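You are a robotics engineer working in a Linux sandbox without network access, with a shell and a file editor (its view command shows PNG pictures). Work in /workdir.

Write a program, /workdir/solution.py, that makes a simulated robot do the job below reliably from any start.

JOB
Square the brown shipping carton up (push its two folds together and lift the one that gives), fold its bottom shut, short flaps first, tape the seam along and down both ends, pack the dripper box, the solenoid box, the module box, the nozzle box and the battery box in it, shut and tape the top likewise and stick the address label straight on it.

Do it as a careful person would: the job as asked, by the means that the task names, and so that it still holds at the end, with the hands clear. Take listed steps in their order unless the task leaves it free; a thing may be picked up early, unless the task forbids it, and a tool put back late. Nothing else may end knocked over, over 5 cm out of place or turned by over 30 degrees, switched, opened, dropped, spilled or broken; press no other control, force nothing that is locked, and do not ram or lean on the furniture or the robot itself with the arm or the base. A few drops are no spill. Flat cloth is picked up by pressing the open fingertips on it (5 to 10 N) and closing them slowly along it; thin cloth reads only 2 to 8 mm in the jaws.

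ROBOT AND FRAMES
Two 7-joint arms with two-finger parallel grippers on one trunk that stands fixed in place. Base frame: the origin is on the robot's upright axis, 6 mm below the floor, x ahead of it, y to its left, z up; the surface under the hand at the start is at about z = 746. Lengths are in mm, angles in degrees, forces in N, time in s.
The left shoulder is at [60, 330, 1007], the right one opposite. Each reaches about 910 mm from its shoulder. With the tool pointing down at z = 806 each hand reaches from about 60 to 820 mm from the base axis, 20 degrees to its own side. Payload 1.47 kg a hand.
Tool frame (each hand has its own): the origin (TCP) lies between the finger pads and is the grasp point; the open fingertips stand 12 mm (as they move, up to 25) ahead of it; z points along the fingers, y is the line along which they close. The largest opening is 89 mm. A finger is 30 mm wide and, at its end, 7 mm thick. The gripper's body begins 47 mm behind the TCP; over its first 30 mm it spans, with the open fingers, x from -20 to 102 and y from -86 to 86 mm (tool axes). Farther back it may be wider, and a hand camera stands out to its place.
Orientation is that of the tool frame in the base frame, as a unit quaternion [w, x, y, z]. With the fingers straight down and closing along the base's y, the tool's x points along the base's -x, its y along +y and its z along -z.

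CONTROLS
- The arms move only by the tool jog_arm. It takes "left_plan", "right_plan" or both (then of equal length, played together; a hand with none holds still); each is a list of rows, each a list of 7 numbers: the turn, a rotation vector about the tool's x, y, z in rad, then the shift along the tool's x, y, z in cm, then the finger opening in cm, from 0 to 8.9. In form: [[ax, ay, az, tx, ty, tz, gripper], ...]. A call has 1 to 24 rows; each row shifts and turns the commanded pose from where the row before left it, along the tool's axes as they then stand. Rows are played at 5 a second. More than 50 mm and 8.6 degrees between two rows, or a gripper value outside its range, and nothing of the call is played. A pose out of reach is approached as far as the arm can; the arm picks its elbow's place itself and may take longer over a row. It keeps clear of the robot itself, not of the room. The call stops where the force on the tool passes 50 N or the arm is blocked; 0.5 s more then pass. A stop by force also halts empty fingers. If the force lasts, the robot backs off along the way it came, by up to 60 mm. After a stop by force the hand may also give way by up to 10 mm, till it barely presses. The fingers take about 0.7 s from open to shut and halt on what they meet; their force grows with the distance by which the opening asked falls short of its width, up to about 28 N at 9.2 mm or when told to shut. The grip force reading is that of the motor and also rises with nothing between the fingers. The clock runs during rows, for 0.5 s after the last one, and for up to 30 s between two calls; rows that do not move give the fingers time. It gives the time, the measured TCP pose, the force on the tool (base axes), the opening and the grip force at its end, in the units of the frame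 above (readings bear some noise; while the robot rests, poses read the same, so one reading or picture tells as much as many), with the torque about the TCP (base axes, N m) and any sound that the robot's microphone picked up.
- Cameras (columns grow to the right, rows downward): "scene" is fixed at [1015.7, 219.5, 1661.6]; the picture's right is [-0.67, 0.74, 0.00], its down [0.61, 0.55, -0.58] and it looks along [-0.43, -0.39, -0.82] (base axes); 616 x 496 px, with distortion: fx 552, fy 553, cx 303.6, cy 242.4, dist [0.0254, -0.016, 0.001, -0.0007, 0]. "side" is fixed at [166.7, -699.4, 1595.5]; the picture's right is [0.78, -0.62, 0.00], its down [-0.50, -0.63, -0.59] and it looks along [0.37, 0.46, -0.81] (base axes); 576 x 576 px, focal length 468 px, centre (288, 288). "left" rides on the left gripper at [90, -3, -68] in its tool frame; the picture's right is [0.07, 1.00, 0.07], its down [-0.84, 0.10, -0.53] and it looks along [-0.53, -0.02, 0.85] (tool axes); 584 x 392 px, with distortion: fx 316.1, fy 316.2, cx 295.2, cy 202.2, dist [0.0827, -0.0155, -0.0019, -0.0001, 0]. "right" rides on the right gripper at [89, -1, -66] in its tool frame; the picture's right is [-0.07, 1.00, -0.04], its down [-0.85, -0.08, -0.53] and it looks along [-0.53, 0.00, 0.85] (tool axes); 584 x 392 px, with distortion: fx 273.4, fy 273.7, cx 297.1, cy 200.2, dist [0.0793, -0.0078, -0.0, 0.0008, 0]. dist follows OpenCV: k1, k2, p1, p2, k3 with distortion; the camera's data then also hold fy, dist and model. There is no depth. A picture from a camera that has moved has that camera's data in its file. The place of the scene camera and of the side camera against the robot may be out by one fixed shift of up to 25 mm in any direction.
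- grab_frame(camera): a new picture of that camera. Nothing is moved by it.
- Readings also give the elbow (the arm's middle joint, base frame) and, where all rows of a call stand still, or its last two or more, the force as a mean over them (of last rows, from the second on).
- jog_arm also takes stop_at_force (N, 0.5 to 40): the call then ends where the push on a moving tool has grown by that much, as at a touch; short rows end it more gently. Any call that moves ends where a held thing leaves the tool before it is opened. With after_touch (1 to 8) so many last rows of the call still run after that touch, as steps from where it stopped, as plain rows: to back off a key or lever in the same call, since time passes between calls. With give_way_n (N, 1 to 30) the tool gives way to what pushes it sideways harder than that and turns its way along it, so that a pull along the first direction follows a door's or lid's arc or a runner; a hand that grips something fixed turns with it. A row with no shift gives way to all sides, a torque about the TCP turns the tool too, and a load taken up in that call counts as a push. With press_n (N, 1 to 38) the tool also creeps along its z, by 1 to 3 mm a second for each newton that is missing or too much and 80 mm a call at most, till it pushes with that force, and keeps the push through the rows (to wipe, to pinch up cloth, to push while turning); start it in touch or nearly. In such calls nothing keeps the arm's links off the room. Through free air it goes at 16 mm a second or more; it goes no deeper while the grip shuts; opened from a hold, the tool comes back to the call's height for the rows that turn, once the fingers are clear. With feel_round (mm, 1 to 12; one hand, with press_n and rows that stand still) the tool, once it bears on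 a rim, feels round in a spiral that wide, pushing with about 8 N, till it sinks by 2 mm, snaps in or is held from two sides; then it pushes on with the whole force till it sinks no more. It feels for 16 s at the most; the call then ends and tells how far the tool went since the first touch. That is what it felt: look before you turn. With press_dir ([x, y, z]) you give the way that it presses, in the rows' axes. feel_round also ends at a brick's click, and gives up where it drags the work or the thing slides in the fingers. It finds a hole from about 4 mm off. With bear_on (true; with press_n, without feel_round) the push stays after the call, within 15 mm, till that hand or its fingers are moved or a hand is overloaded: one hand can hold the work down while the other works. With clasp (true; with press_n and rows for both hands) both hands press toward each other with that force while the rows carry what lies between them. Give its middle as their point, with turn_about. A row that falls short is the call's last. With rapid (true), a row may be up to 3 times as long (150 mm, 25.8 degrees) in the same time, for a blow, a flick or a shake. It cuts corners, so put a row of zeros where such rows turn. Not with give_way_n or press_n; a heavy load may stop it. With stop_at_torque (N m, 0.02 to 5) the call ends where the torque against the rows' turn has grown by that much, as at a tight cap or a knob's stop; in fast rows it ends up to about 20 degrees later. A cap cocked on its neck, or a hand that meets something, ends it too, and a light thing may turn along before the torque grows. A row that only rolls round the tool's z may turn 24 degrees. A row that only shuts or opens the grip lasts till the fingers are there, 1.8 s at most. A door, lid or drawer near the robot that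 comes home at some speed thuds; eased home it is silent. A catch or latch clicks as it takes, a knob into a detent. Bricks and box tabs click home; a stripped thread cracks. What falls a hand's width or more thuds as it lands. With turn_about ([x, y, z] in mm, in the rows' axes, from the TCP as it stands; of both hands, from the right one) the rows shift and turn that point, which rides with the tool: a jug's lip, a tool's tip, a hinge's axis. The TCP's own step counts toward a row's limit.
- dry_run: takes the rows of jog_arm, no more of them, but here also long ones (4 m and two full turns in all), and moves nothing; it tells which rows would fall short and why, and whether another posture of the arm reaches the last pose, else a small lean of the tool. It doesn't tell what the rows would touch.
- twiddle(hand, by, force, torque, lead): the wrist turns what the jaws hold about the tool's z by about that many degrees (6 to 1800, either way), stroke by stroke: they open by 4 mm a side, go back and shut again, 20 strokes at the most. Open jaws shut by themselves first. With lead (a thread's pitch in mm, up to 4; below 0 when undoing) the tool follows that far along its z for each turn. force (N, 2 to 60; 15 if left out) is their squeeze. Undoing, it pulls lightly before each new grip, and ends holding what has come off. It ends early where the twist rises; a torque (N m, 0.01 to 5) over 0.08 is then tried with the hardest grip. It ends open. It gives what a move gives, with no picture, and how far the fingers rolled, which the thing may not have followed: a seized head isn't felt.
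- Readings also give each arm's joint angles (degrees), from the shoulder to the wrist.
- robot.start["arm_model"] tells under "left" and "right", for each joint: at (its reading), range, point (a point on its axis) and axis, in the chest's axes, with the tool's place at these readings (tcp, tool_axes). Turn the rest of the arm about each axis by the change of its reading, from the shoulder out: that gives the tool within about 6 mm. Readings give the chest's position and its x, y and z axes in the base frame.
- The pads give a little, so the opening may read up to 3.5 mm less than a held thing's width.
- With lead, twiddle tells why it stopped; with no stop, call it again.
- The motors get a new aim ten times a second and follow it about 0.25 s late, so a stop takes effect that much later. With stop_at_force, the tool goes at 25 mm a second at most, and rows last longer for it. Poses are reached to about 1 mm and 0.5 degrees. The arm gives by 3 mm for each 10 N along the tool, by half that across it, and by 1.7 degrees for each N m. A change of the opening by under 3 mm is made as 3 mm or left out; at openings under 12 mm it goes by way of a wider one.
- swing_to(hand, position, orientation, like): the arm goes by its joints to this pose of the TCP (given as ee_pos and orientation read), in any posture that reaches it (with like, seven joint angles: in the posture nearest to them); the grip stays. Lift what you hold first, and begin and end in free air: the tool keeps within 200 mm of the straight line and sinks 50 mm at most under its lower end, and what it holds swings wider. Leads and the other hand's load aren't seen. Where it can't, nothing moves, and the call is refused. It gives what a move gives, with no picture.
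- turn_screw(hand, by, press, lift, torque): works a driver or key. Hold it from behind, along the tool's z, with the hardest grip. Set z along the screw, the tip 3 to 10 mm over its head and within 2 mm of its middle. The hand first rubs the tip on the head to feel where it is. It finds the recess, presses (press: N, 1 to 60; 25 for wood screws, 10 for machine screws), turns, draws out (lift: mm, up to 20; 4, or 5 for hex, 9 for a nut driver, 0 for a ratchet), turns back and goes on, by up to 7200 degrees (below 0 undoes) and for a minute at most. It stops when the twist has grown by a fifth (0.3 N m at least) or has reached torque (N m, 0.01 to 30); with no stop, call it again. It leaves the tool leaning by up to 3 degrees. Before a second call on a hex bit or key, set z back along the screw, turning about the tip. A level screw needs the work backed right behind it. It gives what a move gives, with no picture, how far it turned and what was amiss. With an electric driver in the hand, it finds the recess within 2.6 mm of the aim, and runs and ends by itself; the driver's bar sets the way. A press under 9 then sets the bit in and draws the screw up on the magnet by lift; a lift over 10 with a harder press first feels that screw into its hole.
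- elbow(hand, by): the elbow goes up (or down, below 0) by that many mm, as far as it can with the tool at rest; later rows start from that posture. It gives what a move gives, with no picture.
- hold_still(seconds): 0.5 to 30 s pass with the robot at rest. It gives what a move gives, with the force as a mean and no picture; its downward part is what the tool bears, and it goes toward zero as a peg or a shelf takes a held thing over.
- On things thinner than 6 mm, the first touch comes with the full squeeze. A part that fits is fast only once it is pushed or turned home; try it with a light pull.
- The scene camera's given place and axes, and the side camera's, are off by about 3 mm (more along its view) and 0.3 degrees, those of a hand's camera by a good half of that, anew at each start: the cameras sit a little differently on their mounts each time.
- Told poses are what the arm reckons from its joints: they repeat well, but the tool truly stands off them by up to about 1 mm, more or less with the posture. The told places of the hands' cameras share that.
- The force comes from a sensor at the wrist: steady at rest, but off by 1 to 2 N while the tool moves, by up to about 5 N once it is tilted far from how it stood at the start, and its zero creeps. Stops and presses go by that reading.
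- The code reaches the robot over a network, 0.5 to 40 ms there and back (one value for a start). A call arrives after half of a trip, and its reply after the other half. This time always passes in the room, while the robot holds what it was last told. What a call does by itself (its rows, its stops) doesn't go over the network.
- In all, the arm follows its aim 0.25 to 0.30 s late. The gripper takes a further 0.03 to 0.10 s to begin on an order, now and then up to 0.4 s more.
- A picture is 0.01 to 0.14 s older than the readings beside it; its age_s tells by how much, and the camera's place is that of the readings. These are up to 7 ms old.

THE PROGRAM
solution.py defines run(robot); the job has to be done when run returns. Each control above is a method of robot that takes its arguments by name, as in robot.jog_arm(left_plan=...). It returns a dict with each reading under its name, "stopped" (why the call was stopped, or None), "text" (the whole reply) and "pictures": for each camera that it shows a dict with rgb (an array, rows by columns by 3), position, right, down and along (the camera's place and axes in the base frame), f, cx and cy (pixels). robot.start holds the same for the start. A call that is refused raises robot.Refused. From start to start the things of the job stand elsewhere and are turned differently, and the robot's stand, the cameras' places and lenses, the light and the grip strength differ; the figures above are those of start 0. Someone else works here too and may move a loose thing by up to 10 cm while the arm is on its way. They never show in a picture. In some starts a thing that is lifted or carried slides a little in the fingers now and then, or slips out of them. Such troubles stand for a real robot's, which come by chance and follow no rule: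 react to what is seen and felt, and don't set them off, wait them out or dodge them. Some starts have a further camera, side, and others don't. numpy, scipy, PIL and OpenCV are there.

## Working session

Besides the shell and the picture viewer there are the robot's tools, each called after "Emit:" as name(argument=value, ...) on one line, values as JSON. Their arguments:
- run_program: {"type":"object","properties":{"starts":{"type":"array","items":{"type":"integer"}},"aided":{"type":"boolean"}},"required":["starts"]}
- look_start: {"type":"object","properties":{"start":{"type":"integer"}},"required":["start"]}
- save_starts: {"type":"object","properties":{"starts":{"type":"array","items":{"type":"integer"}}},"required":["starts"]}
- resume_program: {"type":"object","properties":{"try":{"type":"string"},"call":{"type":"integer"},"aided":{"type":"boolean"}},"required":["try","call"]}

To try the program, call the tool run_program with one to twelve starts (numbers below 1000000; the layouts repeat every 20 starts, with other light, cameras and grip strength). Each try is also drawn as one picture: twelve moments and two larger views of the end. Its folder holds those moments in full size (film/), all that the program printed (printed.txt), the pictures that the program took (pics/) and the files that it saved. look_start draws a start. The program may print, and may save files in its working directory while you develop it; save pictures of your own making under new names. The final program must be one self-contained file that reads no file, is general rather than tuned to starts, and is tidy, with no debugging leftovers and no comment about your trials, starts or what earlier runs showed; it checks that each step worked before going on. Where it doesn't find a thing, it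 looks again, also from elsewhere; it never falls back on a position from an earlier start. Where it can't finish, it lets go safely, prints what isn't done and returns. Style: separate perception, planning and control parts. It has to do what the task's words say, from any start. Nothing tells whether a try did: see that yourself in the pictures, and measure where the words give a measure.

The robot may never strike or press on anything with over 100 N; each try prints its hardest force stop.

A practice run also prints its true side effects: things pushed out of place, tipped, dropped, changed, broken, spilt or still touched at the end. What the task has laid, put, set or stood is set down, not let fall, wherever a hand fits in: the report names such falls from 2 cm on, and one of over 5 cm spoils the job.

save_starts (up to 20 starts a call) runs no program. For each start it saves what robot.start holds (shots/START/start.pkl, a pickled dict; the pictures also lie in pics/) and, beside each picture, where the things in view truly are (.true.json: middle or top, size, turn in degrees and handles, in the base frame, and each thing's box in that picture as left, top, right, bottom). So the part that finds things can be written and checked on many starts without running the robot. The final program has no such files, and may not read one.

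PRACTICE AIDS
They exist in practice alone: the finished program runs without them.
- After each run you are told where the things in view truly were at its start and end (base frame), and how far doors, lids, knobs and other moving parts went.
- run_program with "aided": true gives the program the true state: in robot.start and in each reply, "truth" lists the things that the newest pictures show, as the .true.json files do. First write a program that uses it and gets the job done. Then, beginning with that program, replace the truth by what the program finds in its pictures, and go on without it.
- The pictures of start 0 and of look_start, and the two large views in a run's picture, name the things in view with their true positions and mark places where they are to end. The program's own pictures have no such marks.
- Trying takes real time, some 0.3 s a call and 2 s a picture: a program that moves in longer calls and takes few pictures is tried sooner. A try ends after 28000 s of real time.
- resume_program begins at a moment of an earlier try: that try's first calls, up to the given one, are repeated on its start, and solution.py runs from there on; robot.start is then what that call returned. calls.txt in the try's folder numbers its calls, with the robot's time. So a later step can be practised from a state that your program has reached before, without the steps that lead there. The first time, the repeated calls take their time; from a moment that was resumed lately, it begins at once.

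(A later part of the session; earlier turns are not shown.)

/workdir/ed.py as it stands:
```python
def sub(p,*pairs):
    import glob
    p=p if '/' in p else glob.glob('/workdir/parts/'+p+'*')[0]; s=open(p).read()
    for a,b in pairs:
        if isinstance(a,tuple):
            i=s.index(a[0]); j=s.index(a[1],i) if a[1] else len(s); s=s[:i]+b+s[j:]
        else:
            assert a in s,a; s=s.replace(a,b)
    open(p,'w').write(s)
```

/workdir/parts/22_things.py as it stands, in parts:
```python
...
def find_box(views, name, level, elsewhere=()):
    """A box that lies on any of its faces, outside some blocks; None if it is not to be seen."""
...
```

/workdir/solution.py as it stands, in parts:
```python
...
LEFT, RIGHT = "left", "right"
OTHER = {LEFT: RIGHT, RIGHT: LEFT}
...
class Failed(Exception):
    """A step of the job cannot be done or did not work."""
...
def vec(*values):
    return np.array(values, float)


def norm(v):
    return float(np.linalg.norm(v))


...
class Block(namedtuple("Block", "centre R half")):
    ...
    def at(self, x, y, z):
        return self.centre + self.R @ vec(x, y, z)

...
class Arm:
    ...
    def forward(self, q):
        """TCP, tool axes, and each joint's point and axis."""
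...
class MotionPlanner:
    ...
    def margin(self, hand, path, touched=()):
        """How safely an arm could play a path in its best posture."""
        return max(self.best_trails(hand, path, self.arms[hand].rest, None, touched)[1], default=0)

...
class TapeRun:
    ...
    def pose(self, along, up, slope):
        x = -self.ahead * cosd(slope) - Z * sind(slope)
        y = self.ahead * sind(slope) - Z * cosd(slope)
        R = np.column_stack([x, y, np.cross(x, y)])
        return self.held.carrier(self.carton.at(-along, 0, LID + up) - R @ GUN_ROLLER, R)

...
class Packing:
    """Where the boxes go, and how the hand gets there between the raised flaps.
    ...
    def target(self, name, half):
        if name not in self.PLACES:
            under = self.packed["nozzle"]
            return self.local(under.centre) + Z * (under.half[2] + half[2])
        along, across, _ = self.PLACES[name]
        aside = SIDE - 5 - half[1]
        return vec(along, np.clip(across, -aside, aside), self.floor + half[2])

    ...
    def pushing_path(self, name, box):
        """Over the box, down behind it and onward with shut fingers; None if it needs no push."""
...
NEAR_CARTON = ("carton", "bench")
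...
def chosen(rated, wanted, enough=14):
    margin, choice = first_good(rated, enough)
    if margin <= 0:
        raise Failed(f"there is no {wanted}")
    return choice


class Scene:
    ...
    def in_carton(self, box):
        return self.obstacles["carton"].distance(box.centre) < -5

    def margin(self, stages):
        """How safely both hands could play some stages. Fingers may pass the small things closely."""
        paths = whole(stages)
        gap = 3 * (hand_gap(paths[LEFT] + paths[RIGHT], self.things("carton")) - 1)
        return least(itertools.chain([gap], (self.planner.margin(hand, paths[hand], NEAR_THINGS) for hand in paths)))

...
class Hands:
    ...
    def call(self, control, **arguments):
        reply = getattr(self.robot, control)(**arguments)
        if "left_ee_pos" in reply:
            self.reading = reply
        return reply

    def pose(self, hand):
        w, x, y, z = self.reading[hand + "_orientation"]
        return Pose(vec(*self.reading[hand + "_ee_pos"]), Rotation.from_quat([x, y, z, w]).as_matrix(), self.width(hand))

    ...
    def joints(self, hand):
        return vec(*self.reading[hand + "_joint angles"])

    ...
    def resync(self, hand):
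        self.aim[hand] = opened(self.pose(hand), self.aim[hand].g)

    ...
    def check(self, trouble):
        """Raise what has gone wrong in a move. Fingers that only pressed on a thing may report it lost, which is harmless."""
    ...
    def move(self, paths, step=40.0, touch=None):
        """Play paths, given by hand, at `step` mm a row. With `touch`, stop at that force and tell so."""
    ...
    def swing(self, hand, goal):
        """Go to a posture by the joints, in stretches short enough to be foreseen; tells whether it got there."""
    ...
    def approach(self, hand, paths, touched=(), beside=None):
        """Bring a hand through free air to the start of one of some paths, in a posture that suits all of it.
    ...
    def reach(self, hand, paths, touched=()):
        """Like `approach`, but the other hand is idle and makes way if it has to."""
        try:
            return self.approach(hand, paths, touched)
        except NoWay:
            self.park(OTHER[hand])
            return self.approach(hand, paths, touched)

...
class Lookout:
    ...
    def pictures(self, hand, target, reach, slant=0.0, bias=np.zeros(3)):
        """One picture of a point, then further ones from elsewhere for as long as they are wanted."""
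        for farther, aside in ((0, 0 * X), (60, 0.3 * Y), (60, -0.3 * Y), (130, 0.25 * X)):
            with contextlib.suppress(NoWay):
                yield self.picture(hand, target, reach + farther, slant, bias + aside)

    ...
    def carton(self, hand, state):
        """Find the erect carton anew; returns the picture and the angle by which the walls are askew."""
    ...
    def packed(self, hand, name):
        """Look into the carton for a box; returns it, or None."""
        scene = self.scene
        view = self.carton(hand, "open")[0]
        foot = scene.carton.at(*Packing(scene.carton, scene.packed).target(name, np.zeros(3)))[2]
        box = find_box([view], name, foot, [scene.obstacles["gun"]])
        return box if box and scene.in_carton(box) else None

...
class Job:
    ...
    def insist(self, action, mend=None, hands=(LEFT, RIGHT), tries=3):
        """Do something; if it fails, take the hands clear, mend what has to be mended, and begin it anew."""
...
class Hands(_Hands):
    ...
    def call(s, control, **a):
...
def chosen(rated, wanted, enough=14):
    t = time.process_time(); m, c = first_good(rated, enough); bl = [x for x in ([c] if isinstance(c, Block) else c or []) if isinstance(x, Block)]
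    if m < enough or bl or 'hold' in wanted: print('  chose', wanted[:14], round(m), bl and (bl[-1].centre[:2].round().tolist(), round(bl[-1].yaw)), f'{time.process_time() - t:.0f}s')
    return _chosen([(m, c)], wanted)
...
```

View /workdir/v/a.png

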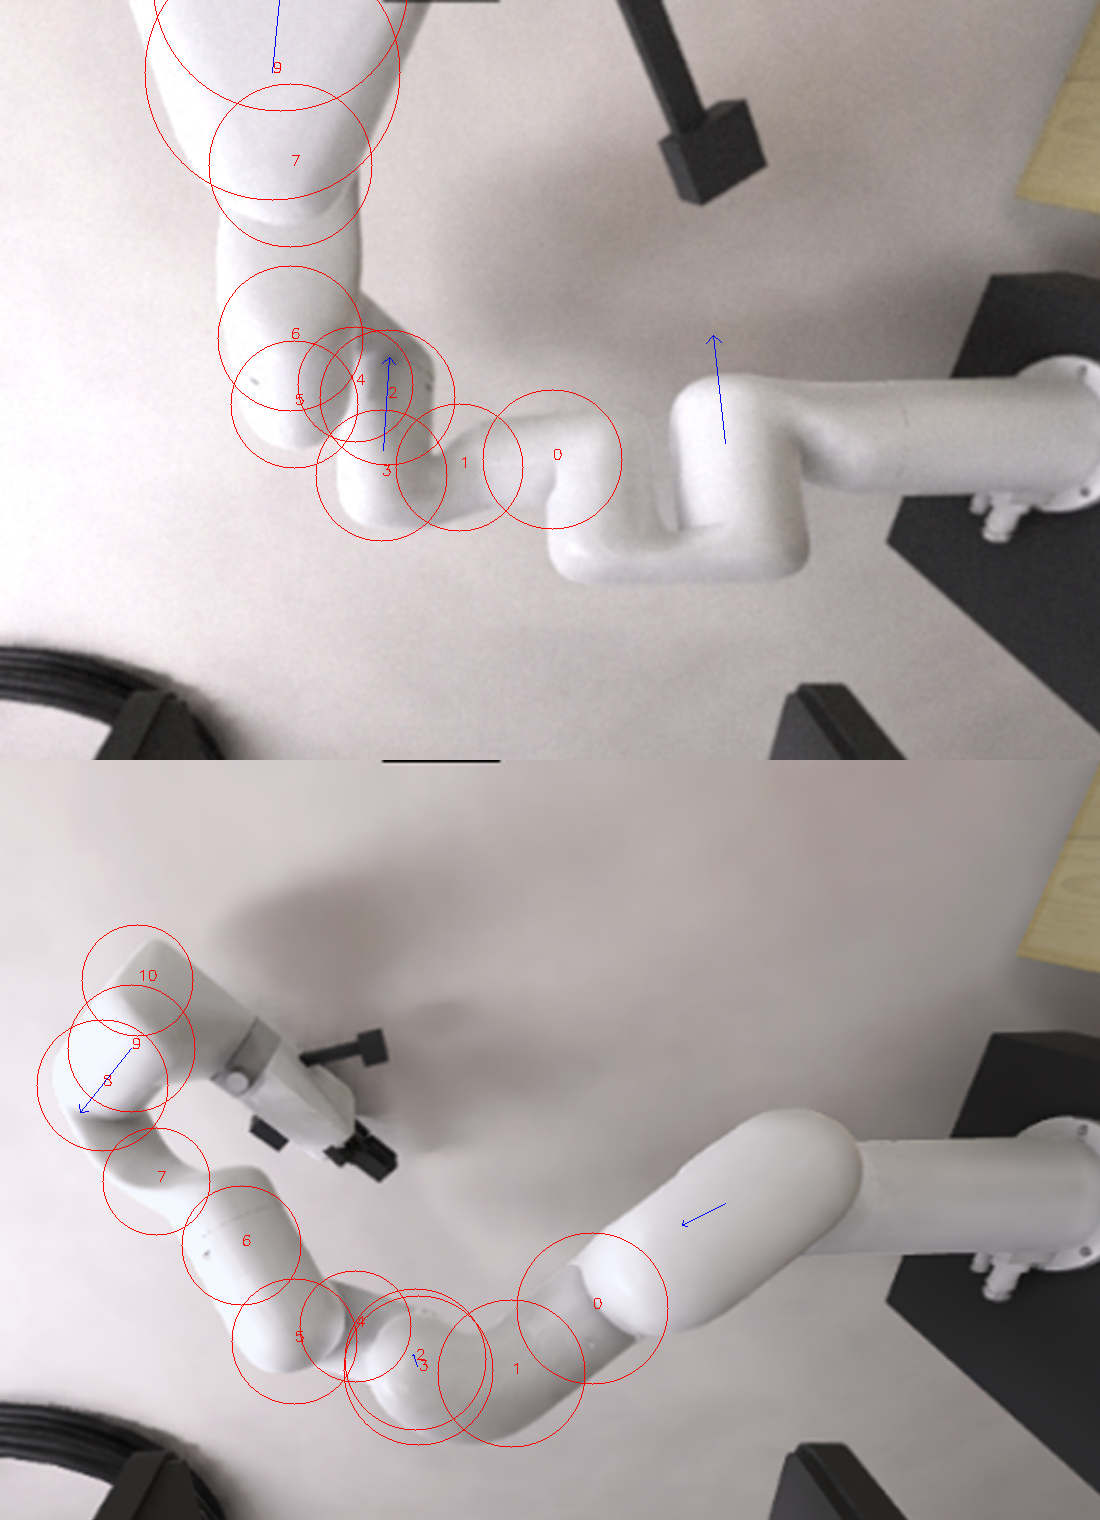

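Emit:
resume_program(try="052_start48", call=12, aided=true)

```text
start 48: the program ran to its end; ended at 38 s after 6 calls; force stops 0; side effects: none; picture: runs/053_start48/film.png
truly, at the start (base frame, mm): brown shipping carton middle [402.0, -223.0, 744.0], turned -90.0 degrees; dripper box middle [397.0, -36.0, 762.0], turned -75.0 degrees; brown shipping carton inside top [362.0, -223.0, 836.0], turned -90.0 degrees; solenoid box middle [263.0, 177.0, 764.0], turned -81.0 degrees; module box middle [379.0, 106.0, 759.0], turned 105.0 degrees; nozzle box middle [462.0, 29.0, 757.0], turned 81.0 degrees; battery box middle [359.0, 256.0, 753.0], turned -169.0 degrees; address label middle [620.0, 95.0, 818.0], turned -100.0 degrees; brown shipping carton left top flap middle [489.0, -203.0, 751.0], turned to 0.0 degrees (shut 90.0, open 0.0); brown shipping carton front top flap middle [493.0, -223.0, 744.0], turned to 0.0 degrees (shut 90.0, open 0.0); brown shipping carton left wall middle [402.0, -203.0, 751.0], turned to 2.0 degrees (shut 90.0, open 0.0); brown shipping carton back top flap middle [492.0, -403.0, 754.0], turned to 0.0 degrees (shut 90.0, open 0.0); leaflet middle [712.0, -216.0, 875.0], turned -89.0 degrees; brown shipping carton back wall middle [401.0, -403.0, 754.0], turned to 178.0 degrees (shut 90.0, open 0.0); brown shipping carton right top flap middle [489.0, -423.0, 747.0], turned to -0.0 degrees (shut 90.0, open 0.0); brown shipping carton left bottom flap middle [314.0, -202.0, 751.0], turned to 0.0 degrees (shut 90.0, open 0.0)
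truly, at the end (base frame, mm): brown shipping carton middle [402.0, -223.0, 744.0], turned -90.0 degrees; dripper box middle [397.0, -36.0, 762.0], turned -75.0 degrees; brown shipping carton inside top [362.0, -223.0, 836.0], turned -90.0 degrees; solenoid box middle [263.0, 177.0, 764.0], turned -81.0 degrees; module box middle [379.0, 106.0, 759.0], turned 105.0 degrees; nozzle box middle [462.0, 29.0, 757.0], turned 81.0 degrees; battery box middle [359.0, 256.0, 753.0], turned -169.0 degrees; address label middle [620.0, 95.0, 818.0], turned -100.0 degrees
truly, parts that move: brown shipping carton left top flap turns from 90 (shut) to 0 (open) degrees: 0 at the start, 0 to 0 on the way, 0 at the end; brown shipping carton front top flap turns from 90 (shut) to 0 (open) degrees: 0 at the start, 0 to 0 on the way, 0 at the end; brown shipping carton left wall turns from 90 (shut) to 0 (open) degrees: 2 at the start, 2 to 2 on the way, 2 at the end; brown shipping carton back top flap turns from 90 (shut) to 0 (open) degrees: 0 at the start, 0 to 0 on the way, 0 at the end; brown shipping carton back wall turns from 90 (shut) to 0 (open) degrees: 178 at the start, 178 to 178 on the way, 178 at the end; brown shipping carton right top flap turns from 90 (shut) to 0 (open) degrees: -0 at the start, -0 to -0 on the way, -0 at the end; brown shipping carton left bottom flap turns from 90 (shut) to 0 (open) degrees: 0 at the start, 0 to 0 on the way, 0 at the end
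True [  1.4 -39.   28.3  92.8 -80.4 165.2 -45.8] [  0.9 -39.2  28.3  92.8 -80.  164.9 -45.8] 32.2
True [  2.6 -49.   26.7  94.  -80.  163.2 -51. ] [  2.5 -49.1  26.6  94.  -79.8 163.  -50.9] 33.1
True [  3.9 -59.   25.1  95.2 -79.7 161.2 -56.1] [  3.9 -59.1  25.1  95.4 -79.8 161.2 -56. ] 34.0
True [  5.1 -68.9  23.5  96.3 -79.4 159.1 -61.2] [  5.4 -68.8  23.6  96.3 -79.5 159.4 -61. ] 35.8
True [  6.3 -78.9  21.9  97.5 -79.  157.1 -66.4] [  6.8 -78.6  22.4  97.5 -79.2 157.6 -65.8] 36.7
True [  7.5 -88.9  20.3  98.7 -78.7 155.  -71.5] [  8.5 -88.4  21.1  98.5 -79.3 156.  -71.2] 37.6
#18 end, real 6s cpu 0s
```

```bash
cd /workdir && python3 - <<'E'
from ed import sub
sub('50',(('    def swing(self, hand, goal):','    def approach(self'),'''    def swing(self, hand, goal):
        """Go to a posture by the joints, in stretches short enough to be foreseen; tells whether it got there."""
        start = self.joints(hand)
        length = np.abs((goal - start) * (1, 1, 1, 1, 0.7, 0.7, 0.4)).max()
        if length < 32:
            place, turn = self.planner.arms[hand].forward(goal)[:2]
            x, y, z, w = Rotation.from_matrix(turn).as_quat().tolist()
            with contextlib.suppress(self.robot.Refused):
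                reply = self.call("swing_to", hand=hand, position=place.tolist(), orientation=[w, x, y, z], like=goal.tolist())
                self.resync(hand)
                self.check(reply["stopped"] or "")
                if not reply["stopped"]:
                    return np.abs(self.joints(hand) - goal).max() < 15
        return length > 10 and self.swing(hand, (start + goal) / 2) and self.swing(hand, goal)

'''),
('        side = 1 if hand == LEFT else -1\n        here = self.aim[hand]\n','        here = self.aim[hand]\n'),
('vec(410, side * y, height), R, here.g)] for y in (450, 300)','vec(410, y, height), R, here.g)] for y in self.PARKING[hand]'),
('''and keeps their readings."""

''','''and keeps their readings."""

    PARKING = {LEFT: (330, 230), RIGHT: (-450, -300)}

'''))
sub('60',(('    def pack(self, name):','    # ---- labelling'),'''    def push_home(self, name):
        """Push a box in the carton to its place, if it is not there yet, and return it as it then lies."""
        hands, scene = self.hands, self.scene
        hand = min(OTHER, key=lambda hand: norm(hands.pose(hand).p - scene.carton.centre))
        for pushes_left in (3, 2, 1, 0):
            box = self.lookout.packed(hand, name)
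            push = Packing(scene.carton, scene.packed).pushing_path(name, box)
            if not push or not pushes_left:
                return box
            hand = chosen(((hands.planner.margin(pusher, push, NEAR_CARTON), pusher) for pusher in (hand, OTHER[hand])),
                          f"way to push the {name} box into place", 5)
            hands.reach(hand, [push], NEAR_CARTON)
            hands.move({hand: push[1]}, step=30)
            blocked = hands.move({hand: push[2]}, step=10, touch=5)
            hands.move({hand: push[1] if blocked else push[3:-1]}, step=10)
            hands.move({hand: push[0 if blocked else -1]})

    def pack(self, name):
        self.insist(partial(self.bring_in, name), tries=5)
        del self.scene.obstacles[name]
        self.scene.packed[name] = self.insist(partial(self.push_home, name))

'''),('self.insist(self.take_label, [LEFT])','self.insist(self.take_label, hands=[LEFT])'))
sub('55',(('    def packed(self, hand, name):','    def tape_holds'),'''    def packed(self, hand, name):
        """Look into the carton for a box."""
        scene = self.scene
        first = self.carton(hand, "open")[0]
        foot = scene.carton.at(*Packing(scene.carton, scene.packed).target(name, np.zeros(3)))[2]
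        for view in itertools.chain([first], self.pictures(hand, scene.carton.centre, 400)):
            box = find_box([view], name, foot, [scene.obstacles["gun"]])
            if box and scene.in_carton(box):
                return box
        raise Failed(f"the {name} box is not to be seen in the carton")

'''))
E
./b "" && cp solution.py /tmp/sol.py && cat parts/22_things.py parts/24_carton.py && sed -n 60,100p parts/20_perception.py
```

```text
COLOURS = {"dripper": (-0.45, 0.42), "solenoid": (0.68, 0.12), "module": (-0.45, 0.02), "nozzle": (-0.28, -0.40),
           "battery": (0.14, 0.9), "tape": (0.42, 0.66), "grey": (0.0, 0.0)}


def wood_tone(view):
    warm = view.tones[(view.free > 0) & (view.tones[..., 1:].sum(-1) > 0.2)]
    return np.median(warm, 0) if len(warm) > 500 else vec(4.7, 0.16, 0.26)


def colour_masks(view):
    """For each of the known colours, and for wood or board, the pixels that are nearest to it."""
    if view.masks is None:
        wood = wood_tone(view)
        cast = np.clip(wood[1:] - (0.15, 0.24), -0.12, 0.12) / 2
        palette = {**{name: cast + colour for name, colour in COLOURS.items()}, "wood": wood[1:]}
        nearest = np.argmin([np.square(view.tones[..., 1:] - colour.astype(np.float32)).sum(-1) for colour in palette.values()], 0)
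        view.masks = {name: nearest == i for i, name in enumerate(palette)}
        view.masks["white"] = view.masks["grey"] & (view.tones[..., 0] > wood[0] + 0.15)
        view.masks["dark"] = view.masks["grey"] & (view.tones[..., 0] < wood[0] - 0.15)
    return view.masks


def blobs(view, mask, z, least_area):
    """The middles of a mask's patches on a level, with their areas there."""
    mask = cv2.morphologyEx((mask * view.free).astype(np.uint8), cv2.MORPH_OPEN, np.ones((3, 3)))
    _, _, stats, middles = cv2.connectedComponentsWithStats(mask)
    if len(middles) < 2:
        return []
    points = view.on_level(middles[1:], z)
    areas = stats[1:, cv2.CC_STAT_AREA] * (view.depth(points) / view.K[0, 0]) ** 2
    return [(area, point) for area, point in zip(areas, points)
            if area > least_area and 0 < view.depth(point) < 900 and point[0] > 150]


def seeds(views, masks, z, least_area, apart, most):
    """A few separate places where the masks have large patches."""
    found = []
    for _, point in sorted((blob for pair in zip(views, masks) for blob in blobs(*pair, z, least_area)), key=lambda b: -b[0]):
        if all(norm(point - other) > apart for other in found):
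            found.append(point)
    return found[:most]


class Outlines:
    """Tells how much weight of some pictures lies within the outlines of convex shapes."""

    def __init__(self, views, weights):
        self.views = views
        self.sums = [np.pad(np.cumsum(weight * view.free, 1, dtype=np.float32), ((1, 1), (0, 0)))
                     for view, weight in zip(views, weights)]

    def weight(self, points, about):
        """The weight within the outline of some points, per square mm at the distance of `about`."""
        total = 0.0
        for view, sums in zip(self.views, self.sums):
            if view.depth(about) > 60:
                hull = cv2.convexHull(view.project(points).astype(np.float32))[:, 0]
                sides = np.roll(hull, -1, 0) - hull
                pixels = hull + sides * np.linspace(1 / 64, 63 / 64, 32)[:, None, None] + (-0.5, 1)
                running = ndimage.map_coordinates(sums, pixels.T[::-1], order=1, mode="nearest").mean(1)
                total += running @ sides[:, 1] * (view.depth(about) / view.K[0, 0]) ** 2
        return total


def climb(score, starts, steps, keep=2):
    """The best score near the most promising starts, and the parameters that give it."""
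    results = []
    for start in sorted(starts, key=score)[-keep:]:
        simplex = np.vstack([np.zeros(len(steps)), np.eye(len(steps))])
        result = optimize.minimize(lambda x: -score(start + x * steps), simplex[0], method="Nelder-Mead",
                                   options={"initial_simplex": simplex, "xatol": 0.02, "fatol": np.inf, "maxfev": 250})
        results.append((-result.fun, start + result.x * steps))
    return max(results, key=score_of)


def share(views, name, points):
    """The largest part of some points that one of the views shows in a colour."""
    return max(np.mean(view.sees(points) * view.sample(points, colour_masks(view)[name].astype(np.float32))) for view in views)


def find_box(views, name, level, elsewhere=()):
    """A box that lies on any of its faces, outside some blocks; None if it is not to be seen."""
    found = []
    for seed in seeds(views, [colour_masks(view)[name] for view in views], level + 25, 500, 50, 5):
        if any(block.distance(seed) < 0 for block in elsewhere):
            continue
        seeing = [view for view in views if view.sees(seed[None])[0]] or views
        outlines = Outlines(seeing, [1.15 * masks[name] - 0.85 * masks["wood"] + 0.3 * masks["white"] - 0.15
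                                     for masks in map(colour_masks, seeing)])
        for order, odds in (((0, 1, 2), 1.0), ((0, 2, 1), 0.93), ((1, 2, 0), 0.93)):
            def box(x):
                half = BOX_SIZES[name][list(order)] * np.clip(x[3], 0.88, 1.12) / 2
                return placed(x, level + half[2], x[2], half)
            score, best = climb(lambda x: outlines.weight(box(x).corners(), seed),
                                [vec(*seed[:2], yaw, 1) for yaw in range(0, 180, 15)], vec(6, 6, 8, 0.05))
            if share(seeing, name, box(best).points(8)) > 0.3:
                found.append((odds * score / len(seeing), box(best)))
    return max(found, key=score_of, default=(0, None))[1]


def circle(radius):
    return radius * np.array([heading(angle) for angle in range(0, 361, 15)])


def red_parts(gun):
    """The face of the hub, and the handle."""
    parts = (GUN_ROLL + circle(37) - 27 * Z, spanning((-150, -23), (6.5, 26.5), (-14, 14)).corners())
    return [gun.centre + part @ gun.R.T for part in parts]


def red_cores(gun):
    return [part.mean(0) + (part - part.mean(0)) * 0.7 for part in red_parts(gun)]


def hub_lies_at(view, gun):
    """Whether what a picture from close by shows of the place of the gun's hub is red."""
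    hub = red_cores(gun)[0]
    return share([view], "solenoid", hub) >= 0.6 * view.sees(hub).mean()


def find_gun(views, level):
    def gun_of(x):
        R = rot(Z, x[2]) @ rot(X, 180)
        return Block(at_height(x, level + GUN_HALF[2]) - R @ GUN_ROLL, R, GUN_HALF)

    outlines = Outlines(views, [2.0 * colour_masks(view)["solenoid"] - 1 for view in views])
    found = []
    for seed in seeds(views, [colour_masks(view)["solenoid"] for view in views], level + 56, 1500, 50, 4):
        score, best = climb(lambda x: sum(outlines.weight(part, seed) for part in red_parts(gun_of(x))),
                            [vec(*seed[:2], yaw) for yaw in range(0, 360, 6)], vec(5, 5, 3))
        if min(share(views, "solenoid", core) for core in red_cores(gun_of(best))) >= 0.5:
            found.append((score, gun_of(best)))
    return max(found, key=score_of, default=(0, None))[1]


def over_bench(view, bench):
    """The pixels that look onto the bench, or onto something that stands on it."""
    mask = np.zeros(view.free.shape, np.uint8)
    points = Block(bench.at(0, 0, bench.half[2]), bench.R, (bench.half - 12) * (1, 1, 0)).points(20)
    cv2.fillConvexPoly(mask, cv2.convexHull(view.project(points[view.depth(points) > 100]).astype(np.int32)), 1)
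    return mask > 0


def white_outlines(views):
    masks = [colour_masks(view)["white"].astype(np.uint8) for view in views]
    return Outlines(views, [2.0 * cv2.morphologyEx(mask, cv2.MORPH_CLOSE, np.ones((5, 5))) - 1 for mask in masks])


def label_lies_at(view, place):
    """Whether the label lies near a place and in line with it."""
    white, start = white_outlines([view]), vec(*place.centre[:2], place.yaw)
    score, best = climb(lambda x: white.weight(placed(x, place.centre[2], x[2], LABEL_HALF).corners(), place.centre),
                        [start], vec(6, 6, 5))
    return score > 2000 and (np.abs(best - start) < (20, 20, 7)).all()


def find_label(views, bench):
    """The white label on its dark feeder."""
    z = bench.at(0, 0, bench.half[2])[2] + 2 * FEEDER_HALF[2] + 0.4
    masks, zones = [colour_masks(view) for view in views], [over_bench(view, bench) for view in views]
    white = white_outlines(views)
    dark = Outlines(views, [(2.0 * mask["dark"] - 1) * zone for mask, zone in zip(masks, zones)])
    found = []
    for seed in seeds(views, [mask["dark"] & zone for mask, zone in zip(masks, zones)], z, 1500, 80, 4):
        def score(x):
            label = placed(x, z, x[2], LABEL_HALF)
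            feeder, hidden = feeder_under(label), Block(label.at(12, 0, 0), label.R, LABEL_HALF - 12 * X)
            return (white.weight(label.corners(), seed)
                    + 0.3 * (dark.weight(feeder.corners(), seed) - dark.weight(hidden.corners(), seed)))

        middles = [point for point in seeds(views, [mask["white"] for mask in masks], z, 2000, 25, 30) if norm(point - seed) < 110]
        if middles:
            value, best = climb(score, [vec(*point[:2], yaw) for point in middles for yaw in range(0, 360, 20)], vec(6, 6, 6), 3)
            label = placed(best, z, best[2], LABEL_HALF)
            rim = Block(label.at(72, 0, 0), label.R, vec(5, 45, 0))
            if share(views, "white", label.points(6)) > 0.35 and share(views, "dark", rim.points(5)) > 0.4:
                found.append((value, label))
    return max(found, key=score_of, default=(0, None))[1]


def find_leaflet(views, bench):
    """The leaflet's stand, as a block behind the sheet that leans on it."""
    level, half = bench.at(0, 0, bench.half[2])[2], vec(60, 210, 148)
    zones = [over_bench(view, bench) for view in views]
    masks = [colour_masks(view)["grey"] & ~colour_masks(view)["dark"] & zone for view, zone in zip(views, zones)]
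    outlines = Outlines(views, [(2.0 * mask - 1) * zone for mask, zone in zip(masks, zones)])

    def sheet(x, thickness):
        return spanning((0, thickness), (-half[1], half[1]), (0, 2 * half[2]), at_height(x, level), rot(Z, x[2]) @ rot(Y, 27))

    found = []
    for seed in seeds(views, masks, level, 15000, 120, 3):
        starts = [vec(*point[:2], yaw) for yaw in range(-40, 41, 10)
                  for point in level_grid(seed, yaw, (-170, -110, -50), (-120, -60, 0, 60, 120)).reshape(-1, 3)]
        found.append(climb(lambda x: outlines.weight(sheet(x, 0).points(150), bench.centre), starts, vec(25, 25, 5)))
    score, best = max(found, key=score_of, default=(0, None))
    return sheet(best, 2 * half[0]) if score > 0 else None


def pieces(*corners, length=45):
    """A line through some points, cut into short segments."""
    segments = []
    for a, b in zip(corners, corners[1:]):
        points = np.linspace(a, b, 1 + max(1, round(norm(np.subtract(b, a)) / length)))
        segments += zip(points, points[1:])
    return segments


class Edges:
    """Tells how well straight segments lie on edges of a picture."""

    def __init__(self, view, blur):
        self.view = view
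        tones = cv2.GaussianBlur(view.tones * np.float32((1, 2.5, 2)), (0, 0), blur) * math.hypot(blur, 1)
        self.slopes = [slope * view.free[..., None] for slope in np.gradient(tones, axis=(1, 0))]

    def contrast(self, segments):
        """From 0 to 1 for each segment, given by its two ends."""
        ends = self.view.project(segments)
        start, span = ends[..., 0, :], ends[..., 1, :] - ends[..., 0, :]
        pixels = start[..., None, :] + span[..., None, :] * np.linspace(0.06, 0.94, 8)[:, None]
        dx, dy = (sample_pixels(slope, pixels).mean(-2) for slope in self.slopes)
        step = np.linalg.norm(dx * span[..., 1:] - dy * span[..., :1], axis=-1) / (np.linalg.norm(span, axis=-1) + 3)
        return step / (step + 0.025)


def moved(segments, places):
    """Segments of a thing's own frame, for each of its places (x, y, z, yaw)."""
    places = np.atleast_2d(places)
    turns = Rotation.from_rotvec(np.radians(places[:, 3:]) * Z).as_matrix()
    return np.einsum("nij,skj->nski", turns, np.asarray(segments, float)) + places[:, None, None, :3]


def slot_candidates(views, z):
    """Places and headings of two dark slots in line, as between the flaps of the flat carton."""
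    pitch, found = 2.0, []
    grid = level_grid(vec(500, -150, z), 0, *[np.arange(-520, 520, pitch)] * 2)
    darkness, count = 0, 1e-3
    for view in views:
        thin = cv2.morphologyEx(view.tones[..., 0], cv2.MORPH_BLACKHAT, np.ones((11, 11)))
        board = cv2.blur(colour_masks(view)["wood"].astype(np.float32), (21, 21)) > 0.7
        seen = view.sees(grid)
        darkness = darkness + cv2.dilate(view.sample(grid, np.clip(thin - 0.15, 0, 0.4) * board), np.ones((3, 3))) * seen
        count = count + seen
    darkness, middle = (darkness / count).astype(np.float32), (len(grid) - 1) / 2
    for angle in range(0, 180, 2):
        turn = cv2.getRotationMatrix2D((middle, middle), angle, 1)
        line = cv2.blur(cv2.warpAffine(darkness, turn, darkness.shape, flags=cv2.WARP_INVERSE_MAP), (1, int(80 / pitch)))
        gap = int(FLAP / pitch)
        pair = np.sqrt(np.abs(np.roll(line, gap, 0) * np.roll(line, -gap, 0))) - line
        _, score, _, spot = cv2.minMaxLoc(pair)
        column, row = turn @ (*spot, 1)
        found.append((score, vec(*(grid[0, 0] + pitch * vec(row, column, 0)), angle + 90)))
    return [place for score, place in sorted(found, key=lambda pair: -pair[0])[:3] if score > 0.06]


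def find_flat_carton(views, level):
    """The flat carton. Its slots lie nearer to the fold of the short wall, which tells left from right."""
    left, right, wide = 1 - 2 * SIDE, 2 * END - 5, FLAT_HALF[1]
    outline = pieces((0, wide, 0), (right, wide, -2), (right, -wide, -2), (0, -wide, 0),
                     (left, -wide, -6), (left, wide, -6), (0, wide, 0))
    slots = [segment for x in (-2, 2) for side in (-1, 1) for segment in pieces((x, side * 47, 0), (x, side * 131, 0))]
    places = [place + (0, 0, 0, turn) for place in slot_candidates(views, level + 13) for turn in (0, 180)]
    for blur in (2.0, 0.7):
        edges = [Edges(view, blur) for view in views]
        rated = [climb(lambda x: sum(edge.contrast(moved(outline + slots, np.insert(x, 2, level + 13))).sum() for edge in edges),
                       [np.delete(place, 2)], vec(3, 3, 1)) for place in places]
        places = [np.insert(x, 2, level + 13) for _, x in sorted(rated, key=lambda pair: -pair[0])]
    if not places:
        return None
    *slot, yaw = places[0]
    return placed(slot + heading(yaw) * (left + right) / 2, level + FLAT_HALF[2], wrap(yaw), FLAT_HALF)



def rectangle(x, y, z):
    return pieces((x, y, z), (-x, y, z), (-x, -y, z), (x, -y, z), (x, y, z))


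def carton_edges(state, skew):
    """The edges that the erect carton shows from above, in its own frame. The lying tube is seen from its left."""
    if state == "tube":
        segments = (rectangle(END - 2, STANDING, SIDE)
                    + pieces((-END, 133, SIDE), (-END, 133, -SIDE), (-END, -133, -SIDE), (-END, -133, SIDE)))
    elif state == "open":
        segments = 2 * rectangle(END, SIDE, STANDING - 3) + rectangle(END - 4, SIDE - 4, STANDING - 3)
    else:
        segments = rectangle(END, SIDE, LID - 3)
        for y in (-1.3, 1.3) if state == "shut" else (-TAPE, TAPE):
            segments += pieces((-100, y, LID), (100, y, LID))
    segments = np.array(segments, float)
    segments[..., 0] += sind(skew) * segments[..., 2 if state == "tube" else 1]
    return segments


def fit_carton(view, state, guess):
    """The erect carton, near a guess or up to a hand's length off it, and by what angle its walls are askew."""
    coarse, fine, z = Edges(view, 2.2), Edges(view, 0.8), guess.centre[2]

    def segments(x):
        return moved(carton_edges(state, x[3]), (x[0], x[1], z, x[2]))[0]

    found = []
    for reach, turn in ((24, 8), (126, 32)):
        shifts = np.arange(-reach, reach + 1, 6)
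        places = np.array(list(itertools.product(shifts, shifts, [0], [0]))) + (*guess.centre, guess.yaw)
        starts = []
        for angle in range(-turn, turn + 1, 4):
            score = coarse.contrast(moved(carton_edges(state, 0), places + (0, 0, 0, angle))).sum(1)
            starts.append(vec(*places[score.argmax(), :2], guess.yaw + angle, 0))
        if state == "tube":
            starts += [start + (*heading(start[2])[:2] * -SIDE * sind(skew), 0, skew) for start in starts for skew in (-8, 8, 16, 24)]
        for edges in (coarse, fine):
            starts = [climb(lambda x: edges.contrast(segments(x)).sum(), starts, vec(3, 3, 1.5, 2), 3)[1]]
        x, y, yaw, skew = best = starts[0]
        seen = view.sees(segments(best)).all(1)
        quality = fine.contrast(segments(best))[seen].mean() if seen.mean() > 0.55 else 0
        found.append((quality, (carton_at((x, y), z, yaw), skew)))
        if quality > 0.72:
            break
    quality, result = max(found, key=score_of)
    fit_carton.q = [q for q, _ in found]
    return result if quality > 0.6 else None


def shows_tape(view, line, across):
    """Whether all of a line is more orange than the board to both sides of it."""
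    rows = [np.linspace(*line, 12) + across * side * 2 * TAPE for side in (-1, 0, 1)]
    before, tape, behind = (view.sample(row, cv2.blur(view.tones[..., 1:].sum(-1), (3, 3))) for row in rows)
    return np.mean(tape > np.minimum(before, behind) + 0.1) > 0.6


def fit_held_gun(view, gun):
    """The gun as it really sits in the fingers, from the rims of its roll; None if it is not there."""
    rims = np.array([segment for radius in (38.5, 54) for segment in pieces(*(GUN_ROLL + circle(radius) - 25 * Z))])

    def gun_of(x):
        R = gun.R @ rot(Y, x[2])
        return Block(gun.at(*(GUN_GRIP + (x[0], x[1], 0))) - R @ GUN_GRIP, R, GUN_HALF)

    def contrast(x):
        return edges.contrast(gun_of(x).centre + rims @ gun_of(x).R.T)

    seen = view.sees(gun.centre + rims @ gun.R.T).all(1)
    starts = [vec(x, 0, pitch) for x in range(-24, 25, 2) for pitch in range(-12, 7, 2)]
    for blur in (3.0, 1.2):
        edges = Edges(view, blur)
        quality, *starts = climb(lambda x: contrast(x)[seen].mean(), starts, vec(1.5, 1, 1))
    return gun_of(starts[0]) if quality > 0.55 else None

            if len(points) > 2:
                cv2.fillConvexPoly(self.free, cv2.convexHull(self.project(points).astype(np.int32)), 0)


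def level_grid(origin, yaw, along, across):
    """Points on the level of the origin, by their distances along a heading and to its left."""
    return origin + np.asarray(along)[:, None, None] * heading(yaw) + np.asarray(across)[None, :, None] * heading(yaw + 90)


Edge = namedtuple("Edge", "yaw distance")


def bench_edge(views, level, yaws, distances):
    """The line, by its outward heading and its distance from the robot, past which warm wood gives way to grey."""
    found = []
    for yaw in yaws:
        grid = level_grid(Z * level, yaw, distances, np.arange(-1000, 1000, 16))
        total = np.zeros(len(distances) - 3)
        for view in views:
            warmth, seen = view.sample(grid, view.tones)[..., 1:].sum(-1), view.sees(grid)
            beyond = np.maximum.accumulate(np.where(seen, warmth, -1)[::-1])[::-1]
            total += (np.clip(warmth[:-3] - beyond[3:], 0, 0.15) * (seen[:-3] & seen[3:] & (beyond[3:] < 0.3))).sum(1)
        total = ndimage.uniform_filter1d(total, 3)
        found.append((total.max(), Edge(yaw, distances[total.argmax():][:4].mean())))
    strength, edge = max(found)
    if strength < 0.8:
        raise Failed("an edge of the bench is not to be seen")
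    return edge


def find_bench(views, level):
    """The bench, from its left end and its front edge."""
    end = bench_edge(views, level, np.arange(56, 125.), np.arange(250, 1000, 4.))
    front = bench_edge(views, level, end.yaw + np.arange(85, 96.), np.arange(-560, -120, 4.))
    return spanning((-front.distance, 730 - front.distance), (end.distance - 1400, end.distance), (level - 100, level),
                    R=rot(Z, front.yaw - 180))
```

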